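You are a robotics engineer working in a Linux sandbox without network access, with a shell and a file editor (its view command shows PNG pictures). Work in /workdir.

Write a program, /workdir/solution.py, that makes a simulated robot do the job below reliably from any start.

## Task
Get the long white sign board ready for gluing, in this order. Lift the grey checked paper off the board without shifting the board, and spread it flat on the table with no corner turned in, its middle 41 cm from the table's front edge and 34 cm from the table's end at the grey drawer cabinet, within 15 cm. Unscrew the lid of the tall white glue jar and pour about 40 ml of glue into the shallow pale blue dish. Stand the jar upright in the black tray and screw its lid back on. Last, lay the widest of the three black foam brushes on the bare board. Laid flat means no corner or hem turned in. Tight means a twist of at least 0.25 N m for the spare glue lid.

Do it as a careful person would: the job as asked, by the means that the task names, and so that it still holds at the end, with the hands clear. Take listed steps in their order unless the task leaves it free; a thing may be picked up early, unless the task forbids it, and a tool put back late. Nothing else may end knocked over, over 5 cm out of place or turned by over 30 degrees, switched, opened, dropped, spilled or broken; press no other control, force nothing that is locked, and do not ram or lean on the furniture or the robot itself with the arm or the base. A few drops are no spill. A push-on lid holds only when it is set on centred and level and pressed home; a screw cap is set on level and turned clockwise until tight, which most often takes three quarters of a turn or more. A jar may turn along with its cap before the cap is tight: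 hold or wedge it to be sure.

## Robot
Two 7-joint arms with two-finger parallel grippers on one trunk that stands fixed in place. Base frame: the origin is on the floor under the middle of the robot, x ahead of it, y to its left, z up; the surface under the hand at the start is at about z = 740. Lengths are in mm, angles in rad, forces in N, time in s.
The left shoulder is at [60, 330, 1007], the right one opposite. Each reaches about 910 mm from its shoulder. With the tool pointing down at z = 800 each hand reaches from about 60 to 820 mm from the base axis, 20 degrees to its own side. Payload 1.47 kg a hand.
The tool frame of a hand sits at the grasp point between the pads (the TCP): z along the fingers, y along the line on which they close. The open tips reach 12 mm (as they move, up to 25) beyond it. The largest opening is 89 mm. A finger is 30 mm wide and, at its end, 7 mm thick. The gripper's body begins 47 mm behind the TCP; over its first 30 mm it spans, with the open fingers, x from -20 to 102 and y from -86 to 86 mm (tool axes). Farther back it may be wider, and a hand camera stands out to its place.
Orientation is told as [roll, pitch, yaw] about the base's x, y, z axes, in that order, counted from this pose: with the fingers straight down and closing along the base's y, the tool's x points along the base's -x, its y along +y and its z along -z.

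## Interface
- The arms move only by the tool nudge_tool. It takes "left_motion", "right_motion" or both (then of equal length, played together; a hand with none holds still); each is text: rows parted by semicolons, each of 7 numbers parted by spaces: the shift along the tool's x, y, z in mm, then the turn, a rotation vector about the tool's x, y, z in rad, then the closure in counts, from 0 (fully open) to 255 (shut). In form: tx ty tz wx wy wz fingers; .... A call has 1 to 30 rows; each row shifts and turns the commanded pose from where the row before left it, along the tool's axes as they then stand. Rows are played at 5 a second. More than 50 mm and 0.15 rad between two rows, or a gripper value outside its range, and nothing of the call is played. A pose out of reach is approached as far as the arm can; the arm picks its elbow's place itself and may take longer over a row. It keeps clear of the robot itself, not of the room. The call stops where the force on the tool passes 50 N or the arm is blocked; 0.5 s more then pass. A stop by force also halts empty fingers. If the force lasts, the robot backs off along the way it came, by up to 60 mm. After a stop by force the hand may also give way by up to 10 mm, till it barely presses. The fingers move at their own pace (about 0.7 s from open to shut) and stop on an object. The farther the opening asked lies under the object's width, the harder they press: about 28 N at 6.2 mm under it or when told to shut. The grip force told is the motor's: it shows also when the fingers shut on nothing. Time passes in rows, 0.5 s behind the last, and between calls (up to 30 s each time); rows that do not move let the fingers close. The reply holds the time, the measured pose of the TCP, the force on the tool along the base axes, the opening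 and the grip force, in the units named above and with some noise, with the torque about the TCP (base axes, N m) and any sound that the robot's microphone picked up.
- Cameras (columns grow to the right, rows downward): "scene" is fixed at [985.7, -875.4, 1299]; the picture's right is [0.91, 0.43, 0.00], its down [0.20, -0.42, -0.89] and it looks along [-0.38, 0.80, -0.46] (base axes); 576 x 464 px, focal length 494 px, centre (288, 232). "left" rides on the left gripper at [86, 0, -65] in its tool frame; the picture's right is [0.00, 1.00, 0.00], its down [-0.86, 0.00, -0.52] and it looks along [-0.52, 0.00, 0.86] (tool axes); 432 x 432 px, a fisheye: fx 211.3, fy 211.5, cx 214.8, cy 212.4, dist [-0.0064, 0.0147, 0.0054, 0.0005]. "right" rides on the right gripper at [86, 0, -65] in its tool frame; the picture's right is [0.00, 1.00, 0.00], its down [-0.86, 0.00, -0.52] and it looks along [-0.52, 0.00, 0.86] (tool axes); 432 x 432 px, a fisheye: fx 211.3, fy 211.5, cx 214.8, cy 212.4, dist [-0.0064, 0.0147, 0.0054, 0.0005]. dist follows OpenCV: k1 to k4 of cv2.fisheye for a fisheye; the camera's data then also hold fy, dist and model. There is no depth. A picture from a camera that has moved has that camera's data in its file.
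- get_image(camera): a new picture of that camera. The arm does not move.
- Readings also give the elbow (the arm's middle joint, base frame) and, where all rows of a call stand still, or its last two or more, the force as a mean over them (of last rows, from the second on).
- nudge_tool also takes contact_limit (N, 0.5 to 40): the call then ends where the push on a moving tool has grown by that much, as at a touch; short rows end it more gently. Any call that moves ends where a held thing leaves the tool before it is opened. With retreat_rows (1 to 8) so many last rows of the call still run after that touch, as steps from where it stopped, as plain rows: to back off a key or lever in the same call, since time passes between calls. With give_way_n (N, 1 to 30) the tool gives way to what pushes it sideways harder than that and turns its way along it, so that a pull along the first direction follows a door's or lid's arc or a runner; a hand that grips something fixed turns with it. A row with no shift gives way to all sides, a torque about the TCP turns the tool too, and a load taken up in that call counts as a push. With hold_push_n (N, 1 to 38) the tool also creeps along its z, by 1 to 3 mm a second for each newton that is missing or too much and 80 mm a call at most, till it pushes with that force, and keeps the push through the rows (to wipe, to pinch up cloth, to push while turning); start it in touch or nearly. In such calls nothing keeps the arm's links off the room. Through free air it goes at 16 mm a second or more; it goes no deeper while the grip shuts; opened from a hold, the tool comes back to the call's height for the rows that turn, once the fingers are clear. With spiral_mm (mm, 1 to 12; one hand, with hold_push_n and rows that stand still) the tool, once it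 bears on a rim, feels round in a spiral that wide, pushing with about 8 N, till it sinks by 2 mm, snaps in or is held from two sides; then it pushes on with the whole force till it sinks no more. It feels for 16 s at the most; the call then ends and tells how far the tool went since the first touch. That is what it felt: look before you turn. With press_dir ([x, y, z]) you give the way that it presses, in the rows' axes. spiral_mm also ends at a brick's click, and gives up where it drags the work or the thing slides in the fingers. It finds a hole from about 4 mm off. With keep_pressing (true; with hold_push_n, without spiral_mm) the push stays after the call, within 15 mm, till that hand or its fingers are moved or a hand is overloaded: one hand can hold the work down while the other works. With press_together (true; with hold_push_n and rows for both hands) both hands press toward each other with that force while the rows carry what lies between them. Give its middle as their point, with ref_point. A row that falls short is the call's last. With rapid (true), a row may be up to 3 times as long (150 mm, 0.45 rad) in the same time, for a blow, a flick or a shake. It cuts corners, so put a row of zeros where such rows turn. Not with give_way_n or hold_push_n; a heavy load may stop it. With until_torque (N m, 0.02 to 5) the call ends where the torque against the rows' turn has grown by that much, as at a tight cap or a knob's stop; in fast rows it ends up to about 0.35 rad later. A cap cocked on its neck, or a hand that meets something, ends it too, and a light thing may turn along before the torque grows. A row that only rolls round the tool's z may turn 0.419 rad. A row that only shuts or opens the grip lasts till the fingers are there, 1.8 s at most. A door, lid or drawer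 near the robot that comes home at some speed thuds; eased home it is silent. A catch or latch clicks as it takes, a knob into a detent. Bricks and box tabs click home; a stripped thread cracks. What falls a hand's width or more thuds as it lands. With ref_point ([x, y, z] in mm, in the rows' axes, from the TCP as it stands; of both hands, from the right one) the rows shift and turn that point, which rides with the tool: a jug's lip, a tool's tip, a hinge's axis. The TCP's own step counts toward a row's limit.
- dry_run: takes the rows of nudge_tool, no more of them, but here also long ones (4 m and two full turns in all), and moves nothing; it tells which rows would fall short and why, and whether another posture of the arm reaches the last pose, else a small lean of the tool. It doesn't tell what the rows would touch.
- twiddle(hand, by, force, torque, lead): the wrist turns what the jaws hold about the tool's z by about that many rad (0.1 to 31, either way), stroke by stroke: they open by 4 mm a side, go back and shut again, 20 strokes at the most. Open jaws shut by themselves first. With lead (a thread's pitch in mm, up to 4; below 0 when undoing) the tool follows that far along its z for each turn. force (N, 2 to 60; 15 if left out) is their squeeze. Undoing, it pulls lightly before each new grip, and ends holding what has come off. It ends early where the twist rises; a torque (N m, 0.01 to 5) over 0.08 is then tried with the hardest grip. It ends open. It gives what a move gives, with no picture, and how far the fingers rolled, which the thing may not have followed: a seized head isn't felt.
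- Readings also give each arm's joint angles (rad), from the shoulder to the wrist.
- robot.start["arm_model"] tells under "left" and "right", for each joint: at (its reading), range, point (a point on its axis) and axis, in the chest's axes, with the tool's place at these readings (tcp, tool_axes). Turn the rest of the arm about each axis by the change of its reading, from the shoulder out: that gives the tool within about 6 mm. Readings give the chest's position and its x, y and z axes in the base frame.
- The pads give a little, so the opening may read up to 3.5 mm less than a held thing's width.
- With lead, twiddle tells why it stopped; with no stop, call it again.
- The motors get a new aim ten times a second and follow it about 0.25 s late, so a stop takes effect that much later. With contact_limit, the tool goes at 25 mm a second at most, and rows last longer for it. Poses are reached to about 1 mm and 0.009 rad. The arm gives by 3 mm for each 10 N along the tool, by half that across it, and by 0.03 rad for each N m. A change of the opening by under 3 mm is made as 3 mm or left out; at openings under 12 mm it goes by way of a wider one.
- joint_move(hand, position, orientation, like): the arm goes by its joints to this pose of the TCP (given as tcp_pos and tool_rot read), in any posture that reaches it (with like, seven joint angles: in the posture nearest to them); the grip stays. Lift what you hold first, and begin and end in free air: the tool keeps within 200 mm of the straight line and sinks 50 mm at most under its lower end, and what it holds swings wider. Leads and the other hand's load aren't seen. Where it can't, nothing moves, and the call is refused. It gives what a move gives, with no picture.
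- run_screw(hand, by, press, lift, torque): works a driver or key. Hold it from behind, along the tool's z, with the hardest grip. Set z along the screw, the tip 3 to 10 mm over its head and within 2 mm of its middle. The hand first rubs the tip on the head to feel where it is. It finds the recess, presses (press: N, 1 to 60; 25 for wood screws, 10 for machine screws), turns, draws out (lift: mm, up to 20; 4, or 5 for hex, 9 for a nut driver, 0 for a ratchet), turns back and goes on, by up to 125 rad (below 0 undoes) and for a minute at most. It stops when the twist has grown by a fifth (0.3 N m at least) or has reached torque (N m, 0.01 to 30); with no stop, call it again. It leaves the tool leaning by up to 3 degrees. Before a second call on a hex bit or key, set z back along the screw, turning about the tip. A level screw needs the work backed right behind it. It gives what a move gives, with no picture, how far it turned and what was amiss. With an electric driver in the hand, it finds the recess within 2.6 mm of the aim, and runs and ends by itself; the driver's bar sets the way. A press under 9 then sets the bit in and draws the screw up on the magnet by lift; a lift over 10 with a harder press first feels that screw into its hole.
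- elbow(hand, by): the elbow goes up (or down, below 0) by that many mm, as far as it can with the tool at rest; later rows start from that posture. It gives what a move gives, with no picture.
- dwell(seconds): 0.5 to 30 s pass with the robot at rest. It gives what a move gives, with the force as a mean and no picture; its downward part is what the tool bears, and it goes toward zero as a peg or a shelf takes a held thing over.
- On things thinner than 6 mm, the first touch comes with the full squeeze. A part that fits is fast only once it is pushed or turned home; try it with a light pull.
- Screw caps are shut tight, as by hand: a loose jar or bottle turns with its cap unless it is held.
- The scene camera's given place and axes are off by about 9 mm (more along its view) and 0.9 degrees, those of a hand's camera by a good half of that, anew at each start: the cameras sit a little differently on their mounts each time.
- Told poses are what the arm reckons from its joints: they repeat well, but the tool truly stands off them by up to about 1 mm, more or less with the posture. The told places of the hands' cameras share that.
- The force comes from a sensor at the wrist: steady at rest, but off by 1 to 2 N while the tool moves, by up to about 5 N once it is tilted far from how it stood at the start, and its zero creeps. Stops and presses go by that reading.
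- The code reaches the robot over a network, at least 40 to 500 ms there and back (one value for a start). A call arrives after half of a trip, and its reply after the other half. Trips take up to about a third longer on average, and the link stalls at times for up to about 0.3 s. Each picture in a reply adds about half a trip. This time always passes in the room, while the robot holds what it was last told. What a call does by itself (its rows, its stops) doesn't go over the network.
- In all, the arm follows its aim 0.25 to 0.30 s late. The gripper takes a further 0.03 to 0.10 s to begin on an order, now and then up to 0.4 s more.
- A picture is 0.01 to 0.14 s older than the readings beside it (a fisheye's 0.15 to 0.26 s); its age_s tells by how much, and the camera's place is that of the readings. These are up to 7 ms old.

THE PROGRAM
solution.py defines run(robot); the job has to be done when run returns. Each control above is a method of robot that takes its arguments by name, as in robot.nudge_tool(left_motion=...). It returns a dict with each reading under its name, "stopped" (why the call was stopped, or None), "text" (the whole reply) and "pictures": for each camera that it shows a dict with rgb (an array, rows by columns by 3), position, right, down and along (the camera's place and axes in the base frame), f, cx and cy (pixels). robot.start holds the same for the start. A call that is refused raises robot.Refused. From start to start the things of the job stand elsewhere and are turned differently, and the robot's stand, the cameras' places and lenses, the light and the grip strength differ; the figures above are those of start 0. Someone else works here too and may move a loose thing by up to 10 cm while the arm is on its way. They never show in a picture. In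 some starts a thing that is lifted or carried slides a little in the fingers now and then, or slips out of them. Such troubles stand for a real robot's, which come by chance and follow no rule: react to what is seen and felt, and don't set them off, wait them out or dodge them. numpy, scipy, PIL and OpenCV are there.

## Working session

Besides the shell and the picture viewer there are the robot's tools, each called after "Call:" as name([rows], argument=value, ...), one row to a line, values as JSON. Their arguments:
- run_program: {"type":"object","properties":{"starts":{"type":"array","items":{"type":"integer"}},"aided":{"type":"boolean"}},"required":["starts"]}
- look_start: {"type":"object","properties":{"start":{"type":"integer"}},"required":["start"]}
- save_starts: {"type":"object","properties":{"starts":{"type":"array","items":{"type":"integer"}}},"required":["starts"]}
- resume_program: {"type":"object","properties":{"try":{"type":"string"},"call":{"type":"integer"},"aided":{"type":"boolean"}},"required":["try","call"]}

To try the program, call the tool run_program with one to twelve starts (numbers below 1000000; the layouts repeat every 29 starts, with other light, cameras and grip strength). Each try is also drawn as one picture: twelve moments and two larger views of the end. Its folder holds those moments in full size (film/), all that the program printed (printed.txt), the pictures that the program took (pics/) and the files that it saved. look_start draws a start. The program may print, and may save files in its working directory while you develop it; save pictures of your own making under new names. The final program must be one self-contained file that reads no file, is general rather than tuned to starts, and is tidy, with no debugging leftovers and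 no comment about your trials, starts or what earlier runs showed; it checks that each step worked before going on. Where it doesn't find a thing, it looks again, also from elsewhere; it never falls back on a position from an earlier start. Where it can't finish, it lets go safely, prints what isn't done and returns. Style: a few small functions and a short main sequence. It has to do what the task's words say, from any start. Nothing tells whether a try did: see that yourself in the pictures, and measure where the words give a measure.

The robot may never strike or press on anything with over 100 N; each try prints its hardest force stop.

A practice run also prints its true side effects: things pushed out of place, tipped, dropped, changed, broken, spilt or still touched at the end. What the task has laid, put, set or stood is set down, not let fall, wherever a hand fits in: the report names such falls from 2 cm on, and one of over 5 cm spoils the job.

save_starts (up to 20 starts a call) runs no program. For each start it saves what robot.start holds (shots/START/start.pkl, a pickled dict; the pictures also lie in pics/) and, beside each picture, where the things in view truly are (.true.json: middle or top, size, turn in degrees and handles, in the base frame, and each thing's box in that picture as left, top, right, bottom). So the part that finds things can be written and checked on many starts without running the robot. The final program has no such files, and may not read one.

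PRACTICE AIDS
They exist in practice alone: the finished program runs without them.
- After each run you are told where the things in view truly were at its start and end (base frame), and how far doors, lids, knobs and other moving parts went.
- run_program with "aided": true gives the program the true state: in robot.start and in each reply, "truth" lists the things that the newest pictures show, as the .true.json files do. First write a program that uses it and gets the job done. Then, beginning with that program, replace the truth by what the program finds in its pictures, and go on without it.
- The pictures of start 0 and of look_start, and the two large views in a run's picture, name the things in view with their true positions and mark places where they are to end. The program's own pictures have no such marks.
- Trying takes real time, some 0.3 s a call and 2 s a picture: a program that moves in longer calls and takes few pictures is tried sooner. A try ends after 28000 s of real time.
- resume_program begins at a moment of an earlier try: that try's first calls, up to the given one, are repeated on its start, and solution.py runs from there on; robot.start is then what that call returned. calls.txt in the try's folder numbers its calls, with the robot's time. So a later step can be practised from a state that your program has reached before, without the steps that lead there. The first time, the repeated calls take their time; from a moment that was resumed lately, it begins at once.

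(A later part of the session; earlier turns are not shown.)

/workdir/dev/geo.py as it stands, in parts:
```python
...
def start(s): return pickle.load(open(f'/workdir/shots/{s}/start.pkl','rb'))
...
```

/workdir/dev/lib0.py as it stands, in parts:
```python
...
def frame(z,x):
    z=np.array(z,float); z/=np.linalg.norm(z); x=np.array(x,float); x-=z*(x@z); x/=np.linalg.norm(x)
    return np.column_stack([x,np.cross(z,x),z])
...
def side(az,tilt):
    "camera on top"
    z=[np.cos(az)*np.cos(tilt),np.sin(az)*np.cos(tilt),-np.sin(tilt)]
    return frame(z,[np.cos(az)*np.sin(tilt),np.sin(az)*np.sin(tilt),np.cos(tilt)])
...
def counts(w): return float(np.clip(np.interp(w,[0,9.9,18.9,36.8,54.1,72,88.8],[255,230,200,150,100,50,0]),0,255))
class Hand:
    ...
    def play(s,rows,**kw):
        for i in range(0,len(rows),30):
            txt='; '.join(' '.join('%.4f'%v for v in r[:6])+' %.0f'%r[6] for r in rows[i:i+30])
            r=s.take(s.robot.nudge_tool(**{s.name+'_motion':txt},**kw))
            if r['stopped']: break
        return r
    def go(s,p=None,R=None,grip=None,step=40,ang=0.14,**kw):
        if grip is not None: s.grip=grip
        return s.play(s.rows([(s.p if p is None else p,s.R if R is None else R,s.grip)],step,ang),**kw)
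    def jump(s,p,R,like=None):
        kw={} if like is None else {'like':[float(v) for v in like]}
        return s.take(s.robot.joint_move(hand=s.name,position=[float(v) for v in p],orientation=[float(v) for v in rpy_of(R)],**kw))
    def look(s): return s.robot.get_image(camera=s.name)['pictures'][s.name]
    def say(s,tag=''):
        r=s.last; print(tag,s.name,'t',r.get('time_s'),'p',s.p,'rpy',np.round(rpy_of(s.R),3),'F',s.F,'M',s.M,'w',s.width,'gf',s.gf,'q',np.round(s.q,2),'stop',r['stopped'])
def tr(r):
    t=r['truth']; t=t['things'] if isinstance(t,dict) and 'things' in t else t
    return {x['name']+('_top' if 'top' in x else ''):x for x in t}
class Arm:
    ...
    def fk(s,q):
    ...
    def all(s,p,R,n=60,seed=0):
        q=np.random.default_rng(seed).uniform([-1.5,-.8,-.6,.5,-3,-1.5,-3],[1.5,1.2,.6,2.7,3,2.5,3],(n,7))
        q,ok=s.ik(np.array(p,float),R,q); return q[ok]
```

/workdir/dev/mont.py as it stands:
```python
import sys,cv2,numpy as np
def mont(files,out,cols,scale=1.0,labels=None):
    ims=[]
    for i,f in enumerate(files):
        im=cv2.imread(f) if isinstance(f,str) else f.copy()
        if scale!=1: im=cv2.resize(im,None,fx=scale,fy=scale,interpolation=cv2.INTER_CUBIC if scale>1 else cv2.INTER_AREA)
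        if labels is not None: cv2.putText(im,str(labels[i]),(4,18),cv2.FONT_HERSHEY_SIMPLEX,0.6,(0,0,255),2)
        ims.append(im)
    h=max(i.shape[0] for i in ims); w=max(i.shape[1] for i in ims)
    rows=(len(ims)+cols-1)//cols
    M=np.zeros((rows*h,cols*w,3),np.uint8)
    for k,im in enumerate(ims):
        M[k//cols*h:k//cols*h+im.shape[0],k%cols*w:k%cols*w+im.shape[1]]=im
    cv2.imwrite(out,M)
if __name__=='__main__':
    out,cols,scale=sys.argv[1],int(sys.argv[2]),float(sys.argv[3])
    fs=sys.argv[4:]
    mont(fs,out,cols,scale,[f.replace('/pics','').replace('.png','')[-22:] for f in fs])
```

Call:
resume_program(try="006_start0", call=14, aided=true)

```text
start 0: the program ran to its end; ended at 42 s after 10 calls; force stops 0; side effects: none; picture: runs/007_start0/film.png
truly, at the start (base frame, mm): long gingham paper middle [736.0, -119.0, 745.0], its own corners [[588.0, -60.0, 745.0], [605.0, -209.0, 745.0], [884.0, -177.0, 745.0], [867.0, -28.0, 745.0]], 100% lying open; left of the table top [635.0, 170.0, 740.0], turned -90.0 degrees; spare glue jar middle [439.0, -299.0, 788.0], turned 153.0 degrees; glue dish middle [480.0, -60.0, 757.0], turned -90.0 degrees; black drip tray top [342.0, -46.0, 743.0], turned -18.0 degrees; wide foam brush middle [422.0, -481.0, 746.0], turned 18.0 degrees; long sign board middle [822.0, -104.0, 742.0], turned -80.0 degrees; spare glue lid middle [439.0, -299.0, 832.0], turned 153.0 degrees; black drip tray middle [342.0, -48.0, 748.0], turned -18.0 degrees; wide foam brush head middle [497.0, -457.0, 747.0]; house-shaped wooden box middle [643.0, -439.0, 758.0], turned -130.0 degrees; red house plaque middle [639.0, -443.0, 749.0], turned -130.0 degrees; black candle holder middle [737.0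, -430.0, 799.0], turned -90.0 degrees; masking tape roll middle [818.0, -412.0, 849.0], turned -55.0 degrees; blue rag middle [589.0, 416.0, 743.0], its own corners [[507.0, 486.0, 743.0], [519.0, 339.0, 743.0], [665.0, 347.0, 746.0], [654.0, 494.0, 743.0]], 100% lying open
truly, at the end (base frame, mm): long gingham paper middle [658.0, 61.0, 753.0], its own corners [[512.0, 105.0, 755.0], [527.0, -19.0, 751.0], [805.0, 4.0, 740.0], [785.0, 153.0, 740.0]], 95% lying open; left of the table top [635.0, 170.0, 740.0], turned -90.0 degrees; spare glue jar middle [439.0, -299.0, 788.0], turned 153.0 degrees; glue dish middle [480.0, -60.0, 757.0], turned -90.0 degrees; black drip tray top [342.0, -46.0, 743.0], turned -18.0 degrees; wide foam brush middle [422.0, -481.0, 746.0], turned 18.0 degrees; long sign board middle [822.0, -104.0, 742.0], turned -80.0 degrees; black drip tray middle [342.0, -48.0, 748.0], turned -18.0 degrees; blue rag middle [589.0, 416.0, 743.0], its own corners [[507.0, 486.0, 743.0], [519.0, 339.0, 743.0], [665.0, 347.0, 746.0], [654.0, 494.0, 743.0]], 100% lying open; spare glue lid middle [439.0, -299.0, 832.0], turned 153.0 degrees; narrow foam brush middle [863.0, 221.0, 746.0], turned -4.0 degrees; pine shelf block middle [762.0, 425.0, 749.0], turned -94.0 degrees; medium foam brush middle [868.0, 270.0, 746.0], turned 2.0 degrees; narrow foam brush head middle [938.0, 216.0, 747.0]
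 left t 30.4 p [ 448.9  449.9 1000.3] rpy [-0.002  1.073  1.641] F [ 0.9 -0.1  0.2] M [ 0.02  0.06 -0.14] w 88.8 gf 0.1 q [-1.17  0.23  0.45  1.92  0.71  1.74 -2.35] stop None
 right t 33.4 p [554.9  43.7 849.1] rpy [-0.002 -0.003  0.108] F [-0.2  0.2  0. ] M [-0.01 -0.03  0.  ] w 1.6 gf 9.9 q [-1.69 -1.54  1.37  1.42  1.57  1.77  3.06] stop None
 right t 34.5 p [554.8  44.3 848.1] rpy [ 0.005 -0.002  0.107] F [0. 0. 0.] M [0.01 0.   0.01] w 1.6 gf 9.8 q [-1.68 -1.52  1.4   1.43  1.55  1.75  3.06] stop None
touch right t 35.5 p [552.   47.4 845.8] rpy [ 0.005 -0.002  0.115] F [ 0.2 -0.2  0.1] M [0.03 0.03 0.01] w 1.6 gf 10.2 q [-1.67 -1.52  1.4   1.43  1.55  1.74  3.06] stop None
 right t 37.2 p [552.   47.2 849.7] rpy [ 0.005 -0.004  0.115] F [ 0.   0.2 -0.1] M [-0.04  0.    0.  ] w 1.6 gf 9.8 q [-1.67 -1.52  1.4   1.43  1.54  1.75  3.06] stop None
open right t 39.8 p [551.9  47.2 849.4] rpy [ 0.005 -0.002  0.115] F [-0.06  0.16 -0.16] M [-0.04 -0.02  0.01] w 69.2 gf 0.0 q [-1.68 -1.52  1.4   1.43  1.54  1.75  3.06] stop None
{'name': 'long gingham paper', 'centre': [658.0, 61.0, 753.0], 'corners': [[805.0, 4.0, 740.0], [785.0, 153.0, 740.0], [512.0, 105.0, 755.0], [527.0, -19.0, 751.0]], 'top_z': 774.0, 'own_corners': [[512.0, 105.0, 755.0], [527.0, -19.0, 751.0], [805.0, 4.0, 740.0], [785.0, 153.0, 740.0]], 'lies_open': 0.95}
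up right t 41.7 p [552.1  47.1 867.3] rpy [ 0.005 -0.002  0.115] F [ 0.   0.1 -0.1] M [-0.01  0.01  0.  ] w 69.2 gf 0.1 q [-1.7  -1.55  1.31  1.41  1.6   1.83  3.06] stop None
{'name': 'long gingham paper', 'centre': [658.0, 61.0, 753.0], 'corners': [[805.0, 4.0, 740.0], [785.0, 153.0, 740.0], [512.0, 105.0, 755.0], [527.0, -19.0, 751.0]], 'top_z': 774.0, 'own_corners': [[512.0, 105.0, 755.0], [527.0, -19.0, 751.0], [805.0, 4.0, 740.0], [785.0, 153.0, 740.0]], 'lies_open': 0.95} {'name': 'long sign board', 'centre': [822.0, -104.0, 742.0], 'size': [150.0, 480.0, 5.0], 'yaw': -80.0, 'tilt': 0, 'foot_top_z': [740.0, 745.0]}
```

```bash
cd /workdir; python3 dev/mont.py v/a.png 4 1 $(ls runs/007_start0/pics/*.png | grep -v 000_ | tail -3) runs/007_start0/film/11*; cat runs/007_start0/calls.txt | tail -12
```

```text
13 25.1 s get_image
14 27.3 s nudge_tool
15 30.4 s nudge_tool
16 33.4 s nudge_tool
17 34.5 s nudge_tool
18 35.5 s nudge_tool
19 35.9 s get_image
20 37.2 s nudge_tool
21 39.8 s nudge_tool
22 40.3 s get_image
23 41.7 s nudge_tool
24 42.1 s get_image
```

View /workdir/v/a.png

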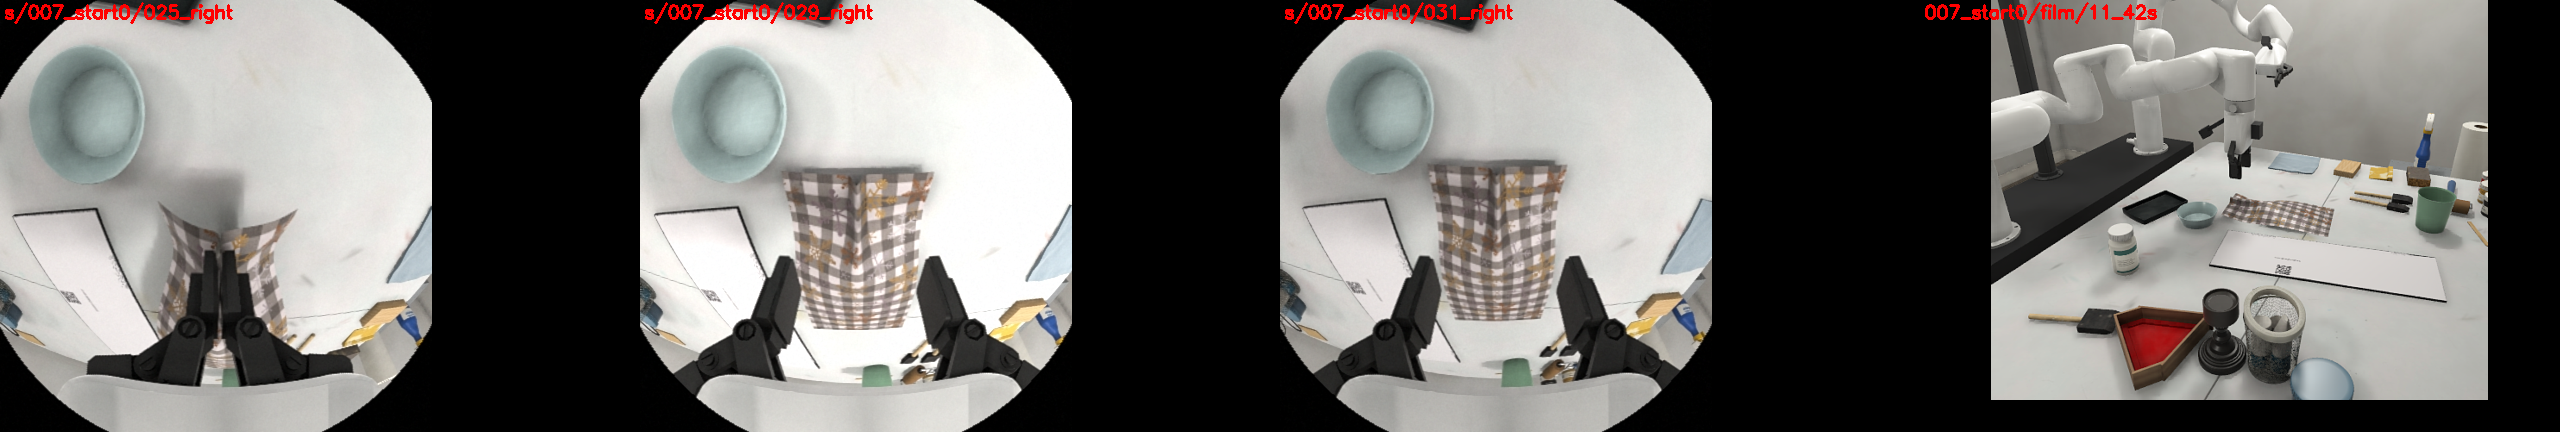

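```bash
cd /workdir/dev; cat > k.py <<'E'
from geo import *; from lib0 import *
np.set_printoptions(precision=2,suppress=True,linewidth=170)
d=start(0); A=Arm(d,'left')
for P in ([300,-440],[439,-299],[480,-110],[290,-150],[342,-46],[310,205],[431,123]):
  print(P)
  for az in (-0.4,-0.7,-1.0,-1.3,-1.57,-1.85,-2.1,-2.4):
    q=A.all([*P,792],side(az,0.14),300)
    if not len(q): print('  ',az,'none'); continue
    _,_,pts,_=A.fk(q)
    ok=(pts[:,4,2]>800)&(pts[:,3,2]>900)&(q[:,4]>0)&(q[:,5]>0)
    q=q[ok]; pts=pts[ok]
    if not len(q): print('  ',az,'none2'); continue
    m=np.minimum(q-A.lo,A.hi-q).min(1)
    i=np.argmin(np.abs(q[:,2])); j=np.argmax(np.minimum(m,0.35)-0.05*np.abs(q[:,2]))
    print('  ',az,q[i],'%.2f'%m[i],pts[i,4].round(),'|',q[j],'%.2f'%m[j],pts[j,3].round(),pts[j,4].round())
E
python3 k.py
```

```text
[300, -440]
   -0.4 [-1.21 -1.98  1.37  0.85  0.51  0.69  1.59] 0.05 [ 105. -275.  828.] | [ 1.94  1.81 -1.45  0.87  0.02  0.64  1.79] 0.25 [  6.  47. 932.] [ 106. -277.  843.]
   -0.7 [0.72 1.8  1.4  1.26 3.05 1.3  1.77] 0.00 [ 163. -227.  841.] | [-1.08 -1.88  1.64  1.26  0.1   0.07  1.76] 0.14 [-25.  61. 914.] [ 163. -227.  840.]
   -1.0 [0.58 1.65 1.23 1.35 3.05 0.94 1.9 ] 0.00 [ 230. -198.  851.] | [-2.61 -1.89 -1.67  1.34  2.9   0.9   1.67] 0.14 [273. 146. 911.] [ 232. -194.  834.]
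   -1.3 [1.14 1.09 0.17 1.31 3.04 0.67 3.05] 0.00 [ 244. -213.  901.] | [0.51 1.69 1.3  1.23 2.83 0.47 1.95] 0.22 [289. 146. 957.] [ 304. -190.  855.]
   -1.57 [ 1.2   1.1  -0.    1.29  2.58  0.75 -2.76] 0.29 [ 272. -206.  896.] | [ 1.28  1.1  -0.12  1.3   2.63  0.79 -2.7 ] 0.36 [ 148.   59. 1093.] [ 267. -205.  894.]
   -1.85 [ 1.11  1.18  0.    1.16  2.12  0.9  -2.48] 0.57 [ 320. -200.  886.] | [ 1.11  1.18  0.    1.16  2.12  0.9  -2.48] 0.57 [ 189.   69. 1069.] [ 320. -200.  886.]
   -2.1 [ 1.06  1.36 -0.03  0.87  1.81  1.09 -2.23] 0.70 [ 368. -204.  873.] | [ 1.06  1.36 -0.03  0.87  1.81  1.09 -2.23] 0.70 [ 207.   71. 1018.] [ 368. -204.  873.]
   -2.4 none
[439, -299]
   -0.4 [0.31 1.78 1.33 1.65 3.05 1.57 1.79] 0.00 [ 245. -136.  843.] | [ 2.1   1.88 -1.4   1.64  0.2   0.01  1.7 ] 0.18 [-34.  66. 909.] [ 245. -135.  836.]
   -0.7 [0.16 1.6  1.2  1.75 3.05 1.21 1.9 ] 0.00 [301. -89. 851.] | [0.1  1.79 1.32 1.74 2.94 1.18 1.74] 0.11 [337. 252. 929.] [302. -85. 839.]
   -1.0 [0.49 1.02 0.62 1.73 3.05 0.88 2.66] 0.00 [342. -82. 893.] | [-0.03  1.86  1.37  1.67  2.85  0.69  1.66] 0.20 [339. 287. 912.] [371. -53. 833.]
   -1.3 [ 0.94  0.89 -0.    1.7   2.69  0.92 -2.91] 0.15 [359. -78. 900.] | [0.18 1.28 0.96 1.59 2.48 0.51 2.66] 0.39 [ 337.  236. 1061.] [410. -63. 893.]
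   -1.57 [ 0.84  0.95  0.02  1.6   2.26  1.   -2.7 ] 0.36 [406. -64. 894.] | [ 0.84  0.95  0.02  1.6   2.26  1.   -2.7 ] 0.36 [ 239.  130. 1135.] [406. -64. 894.]
   -1.85 [ 0.77  1.07 -0.    1.39  1.88  1.15 -2.49] 0.57 [460. -59. 886.] | [ 0.77  1.07 -0.    1.39  1.88  1.15 -2.49] 0.57 [ 262.  133. 1103.] [460. -59. 886.]
   -2.1 [ 0.72  1.24  0.01  1.07  1.59  1.33 -2.3 ] 0.75 [510. -66. 877.] | [ 0.72  1.24  0.01  1.07  1.59  1.33 -2.3 ] 0.75 [ 282.  137. 1051.] [510. -66. 877.]
   -2.4 none
[480, -110]
   -0.4 [-0.25  1.49  1.11  2.25  3.05  1.57  1.97] 0.00 [286.  48. 856.] | [-0.42  1.88  1.19  2.24  2.8   1.49  1.65] 0.18 [330. 396. 900.] [285.  55. 833.]
   -0.7 [-0.1   0.98  0.86  2.27  3.05  1.21  2.46] 0.00 [330.  79. 885.] | [-0.54  1.7   1.16  2.23  2.8   1.04  1.77] 0.25 [332. 437. 949.] [343. 103. 841.]
   -1.0 [ 0.72  0.63 -0.01  2.25  2.83  1.18 -3.05] 0.00 [348.  83. 901.] | [-0.17  0.94  0.82  2.19  2.66  0.93  2.67] 0.38 [ 320.  337. 1151.] [382. 106. 894.]
   -1.3 [ 0.55  0.68  0.03  2.14  2.35  1.19 -2.93] 0.13 [402. 111. 900.] | [ 1.11  0.77 -0.53  2.18  2.53  1.42 -2.69] 0.36 [ 190.  130. 1185.] [386. 107. 894.]
   -1.57 [ 0.51  0.76 -0.03  1.99  1.98  1.28 -2.77] 0.28 [452. 124. 897.] | [ 0.79  0.79 -0.34  2.01  2.11  1.44 -2.7 ] 0.36 [ 244.  169. 1177.] [447. 125. 894.]
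   -1.85 [ 0.43  0.88 -0.    1.76  1.63  1.38 -2.63] 0.42 [509. 126. 892.] | [ 0.43  0.88 -0.    1.76  1.63  1.38 -2.63] 0.42 [ 296.  223. 1154.] [509. 126. 892.]
   -2.1 [ 0.42  1.02 -0.02  1.48  1.4   1.54 -2.51] 0.55 [560. 116. 887.] | [ 0.42  1.02 -0.02  1.48  1.4   1.54 -2.51] 0.55 [ 314.  219. 1116.] [560. 116. 887.]
   -2.4 [ 0.41  1.28 -0.01  0.99  1.19  1.8  -2.35] 0.71 [618.  90. 879.] | [ 0.41  1.28 -0.01  0.99  1.19  1.8  -2.35] 0.71 [ 332.  213. 1041.] [618.  90. 879.]
[290, -150]
   -0.4 [0.14 1.68 1.14 2.38 3.05 2.14 1.92] 0.00 [ 96.  10. 852.] | [0.1  1.77 1.14 2.38 2.94 2.12 1.82] 0.12 [337. 255. 926.] [ 96.  12. 845.]
   -0.7 [-0.    1.39  1.05  2.51  3.05  1.75  2.06] 0.00 [150.  56. 862.] | [-0.04  1.46  1.05  2.51  3.    1.74  2.  ] 0.06 [ 356.  296. 1014.] [151.  58. 858.]
   -1.0 [0.16 0.85 0.84 2.53 3.05 1.38 2.54] 0.00 [199.  72. 888.] | [-0.48  1.79  1.05  2.47  2.68  1.08  1.65] 0.27 [330. 419. 917.] [222.  96. 832.]
   -1.3 [ 1.13  0.53 -0.12  2.52  2.86  1.35 -3.05] 0.00 [221.  74. 901.] | [0.02 0.83 0.82 2.46 2.63 1.08 2.66] 0.39 [ 299.  286. 1179.] [261.  86. 893.]
   -1.57 [ 0.83  0.56  0.    2.42  2.39  1.31 -3.03] 0.02 [282.  84. 901.] | [ 1.74  0.8  -0.79  2.48  2.69  1.64 -2.64] 0.37 [  57.   91. 1184.] [253.  85. 892.]
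   -1.85 [ 0.71  0.63  0.03  2.26  1.97  1.31 -2.92] 0.14 [338.  80. 900.] | [ 1.8   1.12 -1.01  2.35  2.57  1.99 -2.46] 0.48 [  41.   51. 1108.] [309.  90. 885.]
   -2.1 [ 0.69  0.72 -0.01  2.08  1.67  1.39 -2.8 ] 0.26 [386.  65. 897.] | [ 1.34  0.9  -0.72  2.11  1.99  1.84 -2.7 ] 0.36 [ 151.   91. 1159.] [380.  69. 894.]
   -2.4 [ 0.66  0.85  0.    1.81  1.36  1.52 -2.67] 0.39 [440.  34. 893.] | [ 0.66  0.85  0.    1.81  1.36  1.52 -2.67] 0.39 [ 261.  174. 1161.] [440.  34. 893.]
[342, -46]
   -0.4 [-0.39  1.74  0.95  2.65  2.71  1.93  1.76] 0.32 [148. 117. 840.] | [-0.39  1.74  0.95  2.65  2.71  1.93  1.76] 0.32 [339. 399. 928.] [148. 117. 840.]
   -0.7 [-0.79  1.78  0.89  2.67  2.56  1.27  1.63] 0.28 [204. 169. 831.] | [-0.6   1.52  0.94  2.7   2.68  1.43  1.86] 0.38 [326. 463. 989.] [204. 165. 848.]
   -1.0 [0.64 0.46 0.18 2.73 2.95 1.46 3.05] 0.00 [221. 154. 901.] | [-0.27  0.8   0.84  2.69  2.7   1.27  2.57] 0.36 [ 296.  356. 1187.] [249. 174. 890.]
   -1.3 [ 0.85  0.49 -0.22  2.65  2.49  1.49 -3.05] 0.00 [273. 178. 901.] | [-0.68  1.16  1.04  2.52  2.24  0.66  2.49] 0.56 [ 305.  471. 1101.] [323. 194. 886.]
   -1.57 [ 0.52  0.53 -0.04  2.5   2.04  1.4  -3.03] 0.02 [334. 188. 901.] | [ 1.76  1.17 -1.03  2.6   2.73  2.1  -2.43] 0.32 [  53.   46. 1096.] [292. 190. 883.]
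   -1.85 [ 0.44  0.61 -0.02  2.31  1.68  1.42 -2.92] 0.14 [390. 184. 900.] | [ 1.58  1.27 -1.1   2.39  2.41  2.31 -2.54] 0.52 [ 106.   43. 1072.] [365. 192. 888.]
   -2.1 [ 0.39  0.7   0.01  2.12  1.4   1.47 -2.82] 0.24 [439. 169. 898.] | [-0.21  0.84  0.65  2.14  1.09  1.08 -2.7 ] 0.35 [ 308.  351. 1170.] [433. 173. 895.]
   -2.4 [ 0.43  0.83 -0.01  1.84  1.15  1.63 -2.72] 0.34 [494. 136. 895.] | [ 0.37  0.83  0.06  1.85  1.11  1.59 -2.7 ] 0.35 [ 294.  237. 1166.] [493. 136. 894.]
[310, 205]
   -0.4 [-0.66  0.81  0.17  3.16  2.21  1.84  2.42] 0.00 [112. 343. 883.] | [-2.54  1.49  0.37  3.03  1.68  0.16  1.87] 0.13 [-173.  513.  982.] [116. 366. 848.]
   -0.7 [-0.44  0.52 -0.05  3.1   1.97  1.64  2.71] 0.06 [151. 380. 895.] | [-1.18  0.62  0.44  3.07  1.82  1.26  2.6 ] 0.09 [ 161.  514. 1218.] [155. 387. 891.]
   -1.0 [-0.59  0.44  0.05  2.96  1.63  1.42  2.89] 0.17 [200. 412. 899.] | [-0.59  0.44  0.05  2.96  1.63  1.42  2.89] 0.17 [ 204.  423. 1250.] [200. 412. 899.]
   -1.3 [-0.48  0.44 -0.    2.79  1.37  1.41  3.05] 0.00 [254. 432. 901.] | [-1.97  1.16  0.94  2.91  0.28  0.51 -2.5 ] 0.25 [ -11.  606. 1095.] [203. 420. 887.]
   -1.57 [-0.77  0.51  0.33  2.64  1.07  1.3  -3.05] 0.00 [303. 439. 901.] | [-1.67  1.    0.97  2.72  0.41  0.8  -2.55] 0.44 [  77.  596. 1140.] [267. 441. 889.]
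   -1.85 [-0.32  0.55 -0.01  2.45  0.96  1.51 -3.03] 0.03 [366. 432. 901.] | [-1.2   0.78  0.79  2.51  0.57  1.14 -2.69] 0.36 [ 178.  533. 1190.] [343. 440. 894.]
   -2.1 [-0.22  0.62 -0.01  2.29  0.81  1.6  -2.98] 0.08 [417. 413. 901.] | [-0.91  0.76  0.64  2.34  0.51  1.33 -2.69] 0.36 [ 226.  494. 1191.] [400. 424. 894.]
   -2.4 [-0.11  0.7  -0.    2.11  0.63  1.7  -2.94] 0.11 [472. 374. 900.] | [-0.63  0.79  0.52  2.14  0.4   1.53 -2.7 ] 0.36 [ 269.  450. 1182.] [461. 388. 894.]
[431, 123]
   -0.4 [-0.34  0.62  0.69  2.87  3.05  1.62  2.74] 0.00 [227. 242. 896.] | [-1.16  1.37  0.87  2.81  2.54  1.27  1.95] 0.35 [ 213.  584. 1031.] [237. 282. 854.]
   -0.7 [0.17 0.43 0.07 2.84 2.69 1.53 3.05] 0.00 [256. 279. 901.] | [-0.87  0.77  0.83  2.78  2.44  1.19  2.6 ] 0.38 [ 238.  480. 1193.] [276. 305. 891.]
   -1.0 [-0.28  0.49  0.28  2.69  2.13  1.33  3.05] 0.00 [310. 323. 901.] | [ 1.17  0.8  -0.89  2.78  2.58  1.92 -2.75] 0.30 [ 189.  132. 1188.] [280. 305. 896.]
   -1.3 [-0.08  0.52  0.02  2.52  1.77  1.4  -3.05] 0.01 [362. 346. 901.] | [-1.48  1.57  1.09  2.65  0.29  0.12 -2.31] 0.49 [132. 618. 983.] [313. 337. 877.]
   -1.57 [-0.08  0.6   0.    2.33  1.47  1.45 -2.93] 0.12 [415. 357. 900.] | [-1.26  1.28  1.09  2.43  0.52  0.56 -2.41] 0.64 [ 192.  590. 1069.] [380. 359. 882.]
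   -1.85 [-0.07  0.7   0.01  2.11  1.2   1.54 -2.83] 0.23 [473. 355. 898.] | [-0.6   0.81  0.57  2.14  0.94  1.23 -2.69] 0.37 [ 276.  444. 1178.] [464. 358. 894.]
   -2.1 [-0.02  0.81  0.    1.89  1.01  1.67 -2.76] 0.29 [525. 340. 896.] | [-0.23  0.82  0.23  1.91  0.9   1.55 -2.7 ] 0.36 [ 306.  375. 1169.] [521. 342. 894.]
   -2.4 [ 0.05  0.94 -0.    1.61  0.82  1.85 -2.72] 0.34 [583. 305. 895.] | [ 0.    0.94  0.06  1.61  0.79  1.82 -2.7 ] 0.36 [ 328.  327. 1136.] [582. 306. 894.]
```

```bash
cd /workdir/dev; cat > e4.py <<'E'
def best(A,p,R,sel=None):
    q=A.all(p,R,200); _,_,pts,_=A.fk(q)
    ok=(pts[:,4,2]>800)&(pts[:,3,2]>1000)&(q[:,5]>0)&(q[:,1]>-0.5)
    if sel: ok&=sel(q)
    q=q[ok]; m=np.minimum(q-A.lo,A.hi-q).min(1)
    return q[np.argmax(np.minimum(m,0.3)-0.15*np.abs(q[:,2]))]
def run(robot):
    L,H=Hand(robot,'left'),Hand(robot,'right'); AL,AR=Arm(robot.start,'left'),Arm(robot.start,'right')
    T=tr(robot.start); J=np.array(T['spare glue jar']['centre']); az=-1.35; tilt=0.175
    d=np.array([np.cos(az),np.sin(az),0]); G=np.array([J[0],J[1],795])-10*d; RG=side(az,tilt)
    pre=G-60*d+[0,0,110]
    L.jump(pre,RG,best(AL,pre,RG,lambda q:q[:,6]<0)); L.say(); L.look()
    L.go(G-60*d); L.say(); L.look()
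    L.go(G,step=15); L.say(); L.look()
    L.go(grip=255); L.say('held'); L.look(); print(tr(L.last)['spare glue jar'])
    RH=frame([0,0,-1],d); top=np.array([J[0],J[1],950])
    H.jump(top,RH,best(AR,top,RH)); H.say(); H.look()
    H.go([J[0],J[1],880],grip=counts(66)); H.say(); H.look(); L.look()
    H.go([J[0],J[1],847],contact_limit=5); H.say(); H.look(); L.look()
    for a in (0.4,0.6,0.8,1.0,1.3,-0.4,-0.6,-0.8,-1.0,-1.3):
        print(a,robot.dry_run(right_motion='0 0 0 0 0 %.2f %d'%(a,H.grip))['text'])
    robot.get_image(camera='scene')
E
cat lib0.py e4.py > ../solution.py
```

```text
(no output)
```

Call:
run_program(starts=[0], aided=true)

```text
start 0: the program ran to its end; ended at 25 s after 27 calls; force stops 0; side effects: spare glue jar is still touched; picture: runs/008_start0/film.png
truly, at the start (base frame, mm): long gingham paper middle [736.0, -119.0, 745.0], its own corners [[588.0, -60.0, 745.0], [605.0, -209.0, 745.0], [884.0, -177.0, 745.0], [867.0, -28.0, 745.0]], 100% lying open; left of the table top [635.0, 170.0, 740.0], turned -90.0 degrees; spare glue jar middle [439.0, -299.0, 788.0], turned 153.0 degrees; glue dish middle [480.0, -60.0, 757.0], turned -90.0 degrees; black drip tray top [342.0, -46.0, 743.0], turned -18.0 degrees; wide foam brush middle [422.0, -481.0, 746.0], turned 18.0 degrees; long sign board middle [822.0, -104.0, 742.0], turned -80.0 degrees; spare glue lid middle [439.0, -299.0, 832.0], turned 153.0 degrees; black drip tray middle [342.0, -48.0, 748.0], turned -18.0 degrees; wide foam brush head middle [497.0, -457.0, 747.0]; house-shaped wooden box middle [643.0, -439.0, 758.0], turned -130.0 degrees; red house plaque middle [639.0, -443.0, 749.0], turned -130.0 degrees; black candle holder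 middle [737.0, -430.0, 799.0], turned -90.0 degrees; masking tape roll middle [818.0, -412.0, 849.0], turned -55.0 degrees; blue rag middle [589.0, 416.0, 743.0], its own corners [[507.0, 486.0, 743.0], [519.0, 339.0, 743.0], [665.0, 347.0, 746.0], [654.0, 494.0, 743.0]], 100% lying open
truly, at the end (base frame, mm): long gingham paper middle [736.0, -119.0, 745.0], its own corners [[588.0, -60.0, 745.0], [605.0, -209.0, 745.0], [884.0, -177.0, 745.0], [867.0, -28.0, 745.0]], 100% lying open; left of the table top [635.0, 170.0, 740.0], turned -90.0 degrees; spare glue jar middle [438.0, -300.0, 788.0], turned 153.0 degrees; glue dish middle [480.0, -60.0, 757.0], turned -90.0 degrees; wide foam brush middle [422.0, -481.0, 746.0], turned 18.0 degrees; long sign board middle [822.0, -104.0, 742.0], turned -80.0 degrees; spare glue lid middle [438.0, -300.0, 832.0], turned 153.0 degrees; wide foam brush head middle [497.0, -457.0, 747.0]; house-shaped wooden box middle [643.0, -439.0, 758.0], turned -130.0 degrees; red house plaque middle [639.0, -443.0, 749.0], turned -130.0 degrees; black drip tray middle [342.0, -48.0, 748.0], turned -18.0 degrees; black candle holder middle [737.0, -430.0, 799.0], turned -90.0 degrees; round foam dauber head middle [802.0, -422.0, 804.0]; round foam dauber middle [802.0, -422.0, 759.0], turned -90.0 degrees; short foam dauber head middle [817.0, -392.0, 793.0]; masking tape roll middle [818.0, -412.0, 849.0], turned -55.0 degrees
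 left t 3.9 p [ 423.  -230.9  904.6] rpy [0.002 1.395 1.794] F [0.5 0.5 0.4] M [ 0.03  0.   -0.12] w 88.8 gf 0.0 q [ 0.88  0.46 -0.    2.04  2.5   0.84 -2.77] stop None
 left t 6.0 p [ 425.  -230.3  795.5] rpy [-0.007  1.396  1.785] F [0.8 0.3 0.3] M [ 0.02  0.01 -0.16] w 88.8 gf 0.1 q [ 0.87  0.74 -0.01  1.97  2.56  1.02 -2.9 ] stop None
 left t 8.5 p [ 435.8 -290.2  794.2] rpy [-0.002  1.396  1.791] F [0.3 0.5 0. ] M [-0.01 -0.01 -0.09] w 88.8 gf 0.1 q [ 0.92  0.86  0.    1.73  2.59  0.9  -2.86] stop None
held left t 11.0 p [ 436.2 -289.8  794.6] rpy [0.    1.397 1.793] F [0.55 0.41 0.21] M [ 0.01  0.02 -0.1 ] w 54.5 gf 27.9 q [ 0.92  0.86  0.    1.73  2.59  0.9  -2.86] stop None
{'name': 'spare glue jar', 'centre': [438.0, -300.0, 788.0], 'size': [56.0, 56.0, 96.0], 'yaw': 153.0, 'tilt': 0, 'foot_top_z': [740.0, 836.0]}
 right t 14.1 p [ 439.3 -299.3  949.6] rpy [0.004 0.    1.789] F [ 0.1 -0.2 -0.2] M [0.03 0.01 0.  ] w 88.8 gf 0.1 q [ 0.05 -0.28  0.03  2.38  0.01  1.04  1.43] stop None
 right t 16.0 p [ 439.3 -298.7  881.2] rpy [0.003 0.    1.794] F [ 0.1 -0.3  0.2] M [0.05 0.01 0.  ] w 66.0 gf 0.2 q [ 0.05 -0.17  0.04  2.49  0.01  0.83  1.42] stop None
 right t 19.3 p [ 438.5 -298.8  846. ] rpy [0.003 0.    1.794] F [-0.1 -0.2  0.1] M [ 0.03 -0.01  0.  ] w 66.0 gf 0.1 q [ 0.04 -0.1   0.04  2.53  0.    0.71  1.43] stop None
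0.4 every row is in reach
0.6 every row is in reach
0.8 every row is in reach
1.0 every row is in reach
1.3 every row is in reach
-0.4 every row is in reach
-0.6 every row is in reach
-0.8 every row is in reach
-1.0 every row is in reach
-1.3 every row is in reach
```

```bash
cd /workdir; python3 dev/mont.py v/a.png 4 1 $(ls runs/008_start0/pics/*.png | grep -v 000_ ) ; python3 dev/mont.py v/b.png 1 2.5 $(ls runs/008_start0/pics/*scene.png | tail -1); cat runs/008_start0/calls.txt | tr '\n' ';'
```

```text
1 3.9 s joint_move;2 4.2 s get_image;3 6.0 s nudge_tool;4 6.4 s get_image;5 8.5 s nudge_tool;6 8.9 s get_image;7 11.0 s nudge_tool;8 11.4 s get_image;9 14.1 s joint_move;10 14.5 s get_image;11 16.0 s nudge_tool;12 16.3 s get_image;13 16.8 s get_image;14 19.3 s nudge_tool;15 19.6 s get_image;16 20.1 s get_image;17 20.7 s dry_run;18 21.1 s dry_run;19 21.6 s dry_run;20 22.0 s dry_run;21 22.5 s dry_run;22 23.0 s dry_run;23 23.3 s dry_run;24 23.7 s dry_run;25 24.1 s dry_run;26 24.4 s dry_run;27 24.8 s get_image;
```

View /workdir/v/a.png

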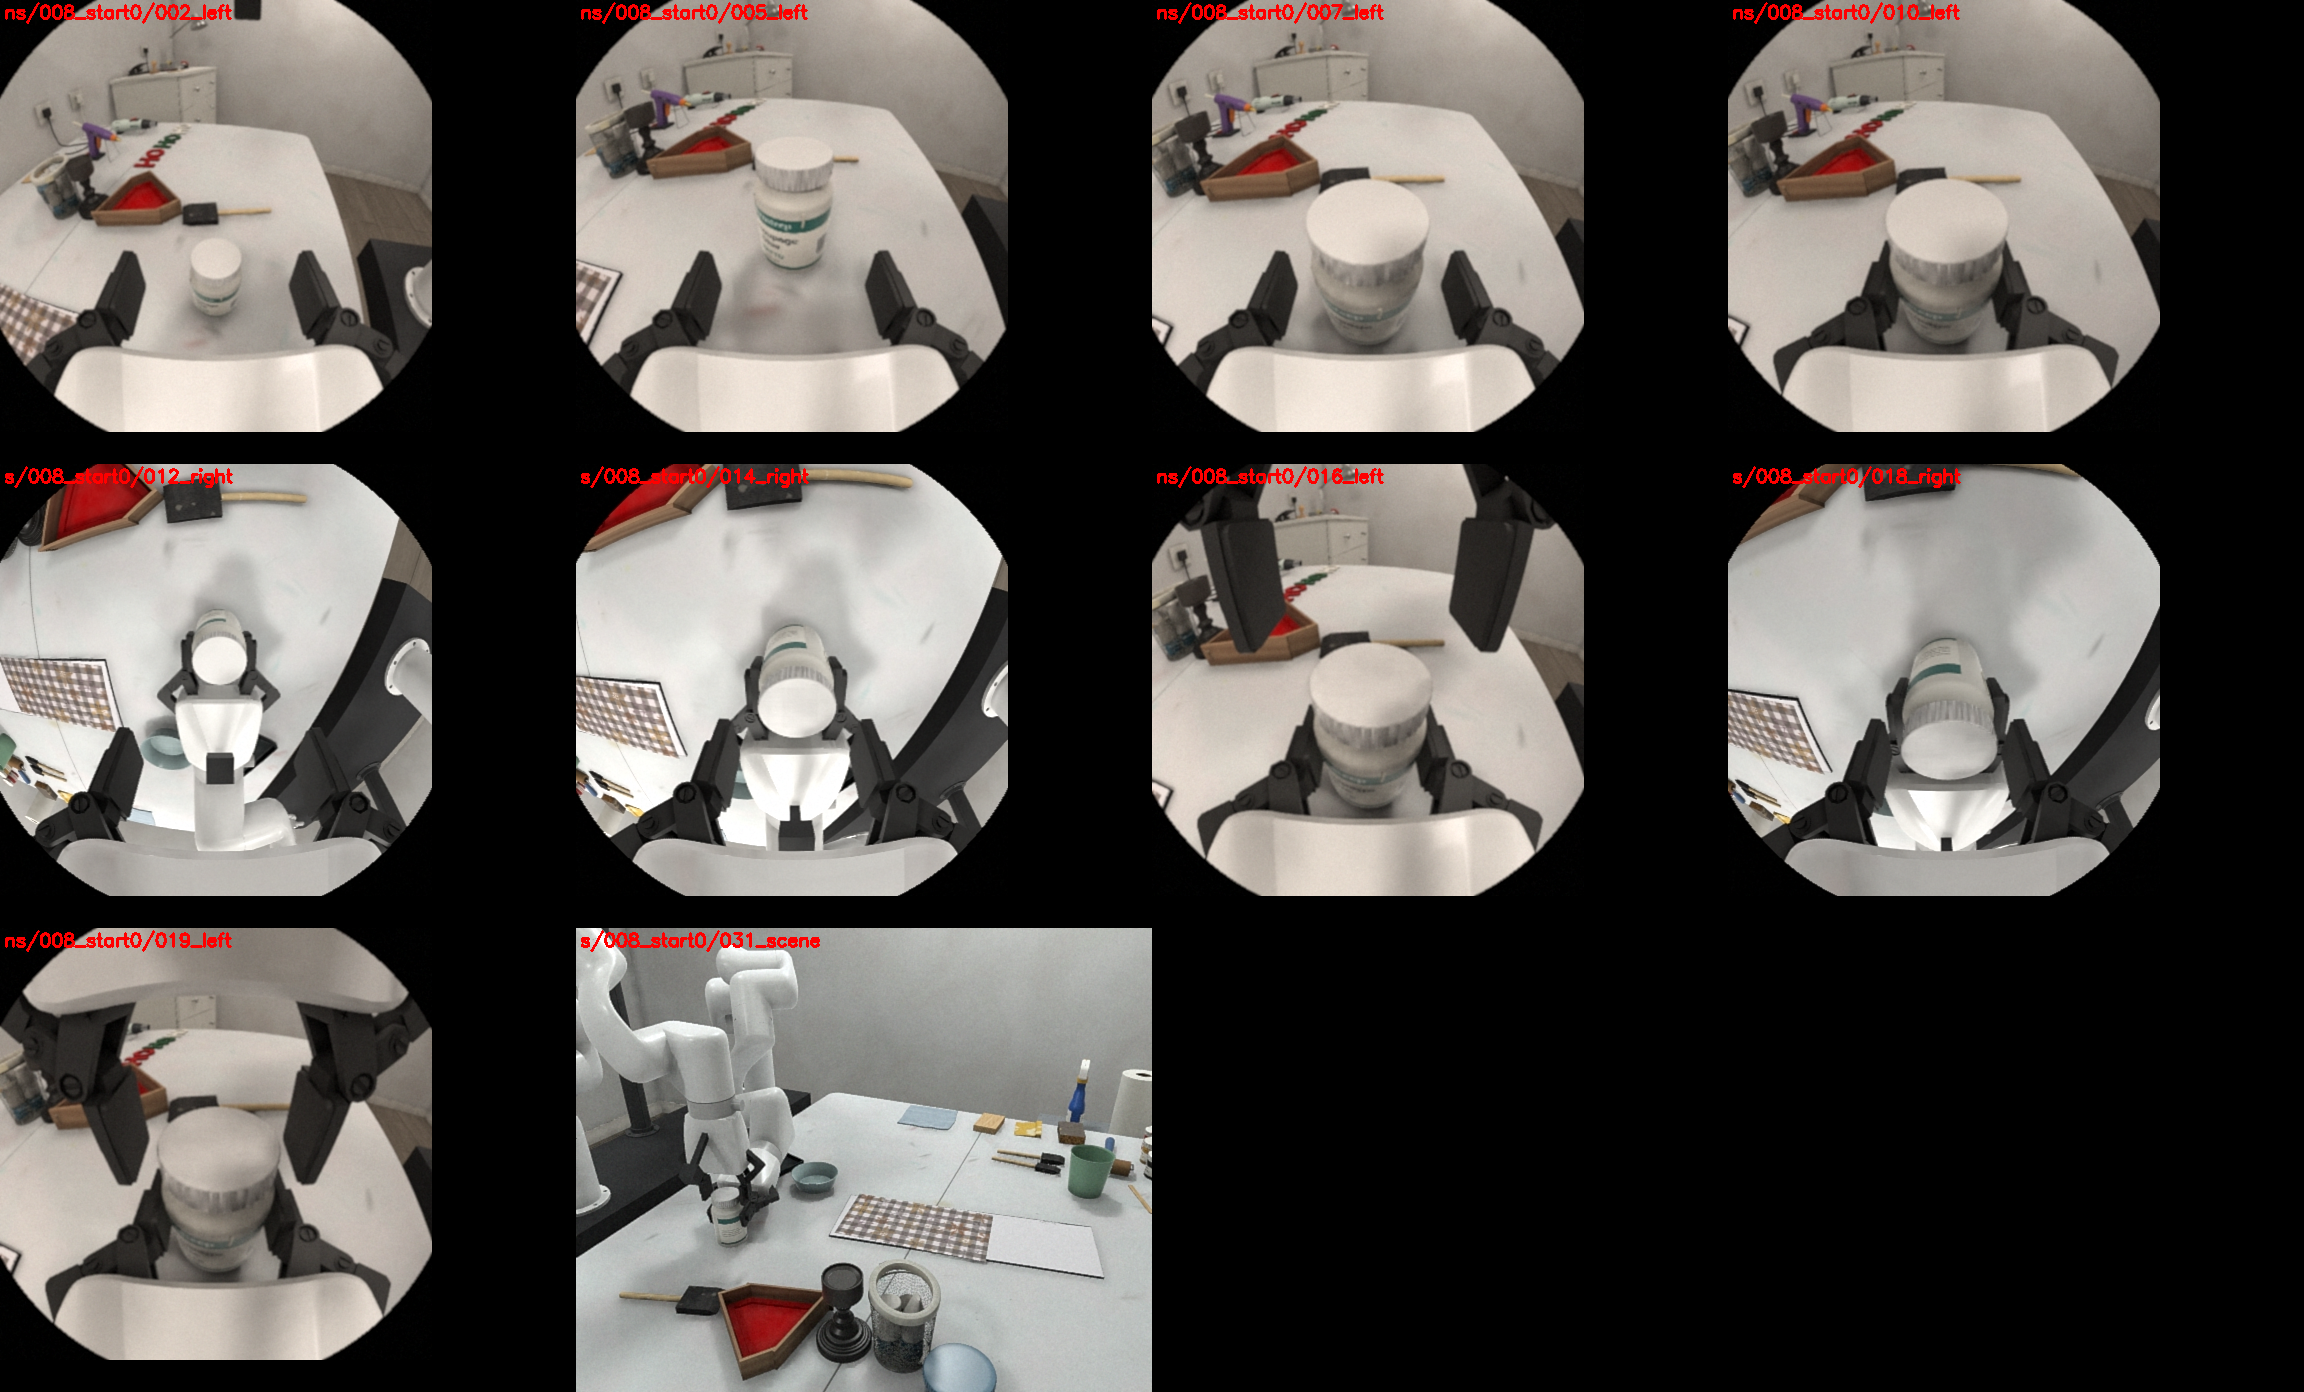

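```bash
cd /workdir/dev; cat > e5.py <<'E'
def st(r):
    T=tr(r); return [(k,T[k]['centre'],T[k].get('yaw'),T[k].get('tilt')) for k in ('spare glue jar','spare glue lid') if k in T]
def run(robot):
    L,H=Hand(robot,'left'),Hand(robot,'right'); L.grip=255
    op=counts(64)
    H.play([[0,0,0,0,0,0.3,op]]*2); H.say()
    for k in range(7):
        H.play([[0,0,0,0,0,0,255]]); H.say('grip')
        if k==0:
          for j in range(4):
            H.play([[0,0,0,0,0,-0.075,255]]); H.say('  t'); 
          H.play([[0,0,-0.15,0,0,-0.3,255]]*3)
        else: H.play([[0,0,-0.15,0,0,-0.3,255]]*4)
        H.say('turned'); print(st(H.last)); 
        H.play([[0,0,-3,0,0,0,255]]+[[0,0,0,0,0,0,255]]*3); H.say('pull'); print(st(H.last))
        if k==0: L.look()
        if abs(H.F[2])<2: break
        H.play([[0,0,3,0,0,0,255]])
        H.play([[0,0,0,0,0,0,op]])
        H.play([[0,0,0,0,0,0.3,op]]*4)
    H.grip=255
    H.play([[0,0,-10,0,0,0,255]]*3); H.say(); print(H.last['text']); L.look(); H.look()
    H.play([[0,0,-20,0,0,0,255]]*4); L.look(); H.look();print(H.last['truth'])
E
cat lib0.py e5.py > ../solution.py
```

```text
(no output)
```

Call:
resume_program(try="008_start0", call=14, aided=true)

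```text
start 0: the program ran to its end; ended at 85 s after 45 calls; force stops 0; side effects: spare glue jar is still touched; spare glue jar/cap is still touched; picture: runs/009_start0/film.png
truly, at the start (base frame, mm): long gingham paper middle [736.0, -119.0, 745.0], its own corners [[588.0, -60.0, 745.0], [605.0, -209.0, 745.0], [884.0, -177.0, 745.0], [867.0, -28.0, 745.0]], 100% lying open; left of the table top [635.0, 170.0, 740.0], turned -90.0 degrees; spare glue jar middle [439.0, -299.0, 788.0], turned 153.0 degrees; glue dish middle [480.0, -60.0, 757.0], turned -90.0 degrees; black drip tray top [342.0, -46.0, 743.0], turned -18.0 degrees; wide foam brush middle [422.0, -481.0, 746.0], turned 18.0 degrees; long sign board middle [822.0, -104.0, 742.0], turned -80.0 degrees; spare glue lid middle [439.0, -299.0, 832.0], turned 153.0 degrees; black drip tray middle [342.0, -48.0, 748.0], turned -18.0 degrees; wide foam brush head middle [497.0, -457.0, 747.0]; house-shaped wooden box middle [643.0, -439.0, 758.0], turned -130.0 degrees; red house plaque middle [639.0, -443.0, 749.0], turned -130.0 degrees; black candle holder middle [737.0, -430.0, 799.0], turned -90.0 degrees; masking tape roll middle [818.0, -412.0, 849.0], turned -55.0 degrees; blue rag middle [589.0, 416.0, 743.0], its own corners [[507.0, 486.0, 743.0], [519.0, 339.0, 743.0], [665.0, 347.0, 746.0], [654.0, 494.0, 743.0]], 100% lying open
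truly, at the end (base frame, mm): long gingham paper middle [736.0, -119.0, 745.0], its own corners [[588.0, -60.0, 745.0], [605.0, -209.0, 745.0], [884.0, -177.0, 745.0], [867.0, -28.0, 745.0]], 100% lying open; left of the table top [635.0, 170.0, 740.0], turned -90.0 degrees; spare glue jar middle [438.0, -300.0, 788.0], turned 153.0 degrees; glue dish middle [480.0, -60.0, 757.0], turned -90.0 degrees; wide foam brush middle [422.0, -481.0, 746.0], turned 18.0 degrees; long sign board middle [822.0, -104.0, 742.0], turned -80.0 degrees; spare glue lid middle [439.0, -299.0, 948.0], turned -154.0 degrees; wide foam brush head middle [497.0, -457.0, 747.0]; house-shaped wooden box middle [643.0, -439.0, 758.0], turned -130.0 degrees; red house plaque middle [639.0, -443.0, 749.0], turned -130.0 degrees; black drip tray middle [342.0, -48.0, 748.0], turned -18.0 degrees; black candle holder middle [737.0, -430.0, 799.0], turned -90.0 degrees; round foam dauber head middle [802.0, -422.0, 804.0]; round foam dauber middle [802.0, -422.0, 759.0], turned -90.0 degrees; short foam dauber head middle [817.0, -392.0, 793.0]; short foam dauber middle [817.0, -392.0, 758.0], turned -90.0 degrees
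': [[884.0, -177.0, 745.0], [867.0, -28.0, 745.0], [588.0, -60.0, 745.0], [605.0, -209.0, 745.0]], 'top_z': 745.0, 'own_corners': [[588.0, -60.0, 745.0], [605.0, -209.0, 745.0], [884.0, -177.0, 745.0], [867.0, -28.0, 745.0]], 'lies_open': 1.0}, {'name': 'left of the table', 'top': [635.0, 170.0, 740.0], 'size': [310.0, 320.0], 'yaw': -90.0}, {'name': 'spare glue jar', 'centre': [438.0, -300.0, 788.0], 'size': [56.0, 56.0, 96.0], 'yaw': 153.0, 'tilt': 0, 'foot_top_z': [740.0, 836.0]}, {'name': 'glue dish', 'centre': [480.0, -60.0, 757.0], 'size': [104.0, 101.0, 33.0], 'yaw': -90.0, 'tilt': 0, 'foot_top_z': [740.0, 773.0]}, {'name': 'black drip tray', 'top': [342.0, -46.0, 743.0], 'size': [83.0, 134.0], 'yaw': -18.0}, {'name': 'wide foam brush', 'centre': [422.0, -481.0, 746.0], 'size': [103.0, 10.0, 10.0], 'yaw': 18.0, 'tilt': 1, 'foot_top_z': [740.0, 751.0]}, {'name': 'long sign board', 'centre': [822.0, -104.0, 742.0], 'size': [150.0, 480.0, 5.0], 'yaw': -80.0, 'tilt': 0, 'foot_top_z': [740.0, 745.0]}, {'name': 'spare glue lid', 'centre': [439.0, -299.0, 948.0], 'size': [51.0, 50.0, 15.0], 'yaw': -154.0, 'tilt': 0, 'foot_top_z': [940.0, 955.0]}, {'name': 'wide foam brush head', 'centre': [497.0, -457.0, 747.0], 'corners': [[540.0, -468.0, 747.0], [526.0, -422.0, 747.0], [465.0, -442.0, 747.0], [480.0, -488.0, 747.0]], 'top_z': 753.0}, {'name': 'house-shaped wooden box', 'centre': [643.0, -439.0, 758.0], 'size': [157.0, 149.0, 36.0], 'yaw': -130.0, 'tilt': 0, 'foot_top_z': [740.0, 776.0]}, {'name': 'red house plaque', 'centre': [639.0, -443.0, 749.0], 'size': [132.0, 127.0, 11.0], 'yaw': -130.0, 'tilt': 0, 'foot_top_z': [743.0, 754.0]}, {'name': 'black drip tray', 'centre': [342.0, -48.0, 748.0], 'size': [99.0, 153.0, 16.0], 'yaw': -18.0, 'tilt': 0, 'foot_top_z': [740.0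, 756.0]}, {'name': 'black candle holder', 'centre': [737.0, -430.0, 799.0], 'size': [80.0, 80.0, 119.0], 'yaw': -90.0, 'tilt': 0, 'foot_top_z': [740.0, 859.0]}, {'name': 'round foam dauber head', 'centre': [802.0, -422.0, 804.0], 'corners': [[813.0, -433.0, 783.0], [808.0, -408.0, 781.0], [788.0, -416.0, 780.0], [796.0, -436.0, 804.0]], 'top_z': 833.0}, {'name': 'round foam dauber', 'centre': [802.0, -422.0, 759.0], 'size': [31.0, 31.0, 30.0], 'yaw': -90.0, 'tilt': 0, 'foot_top_z': [744.0, 774.0]}, {'name': 'short foam dauber head', 'centre': [817.0, -392.0, 793.0], 'corners': [[832.0, -388.0, 803.0], [813.0, -377.0, 803.0], [803.0, -396.0, 784.0], [821.0, -407.0, 793.0]], 'top_z': 813.0}]
```

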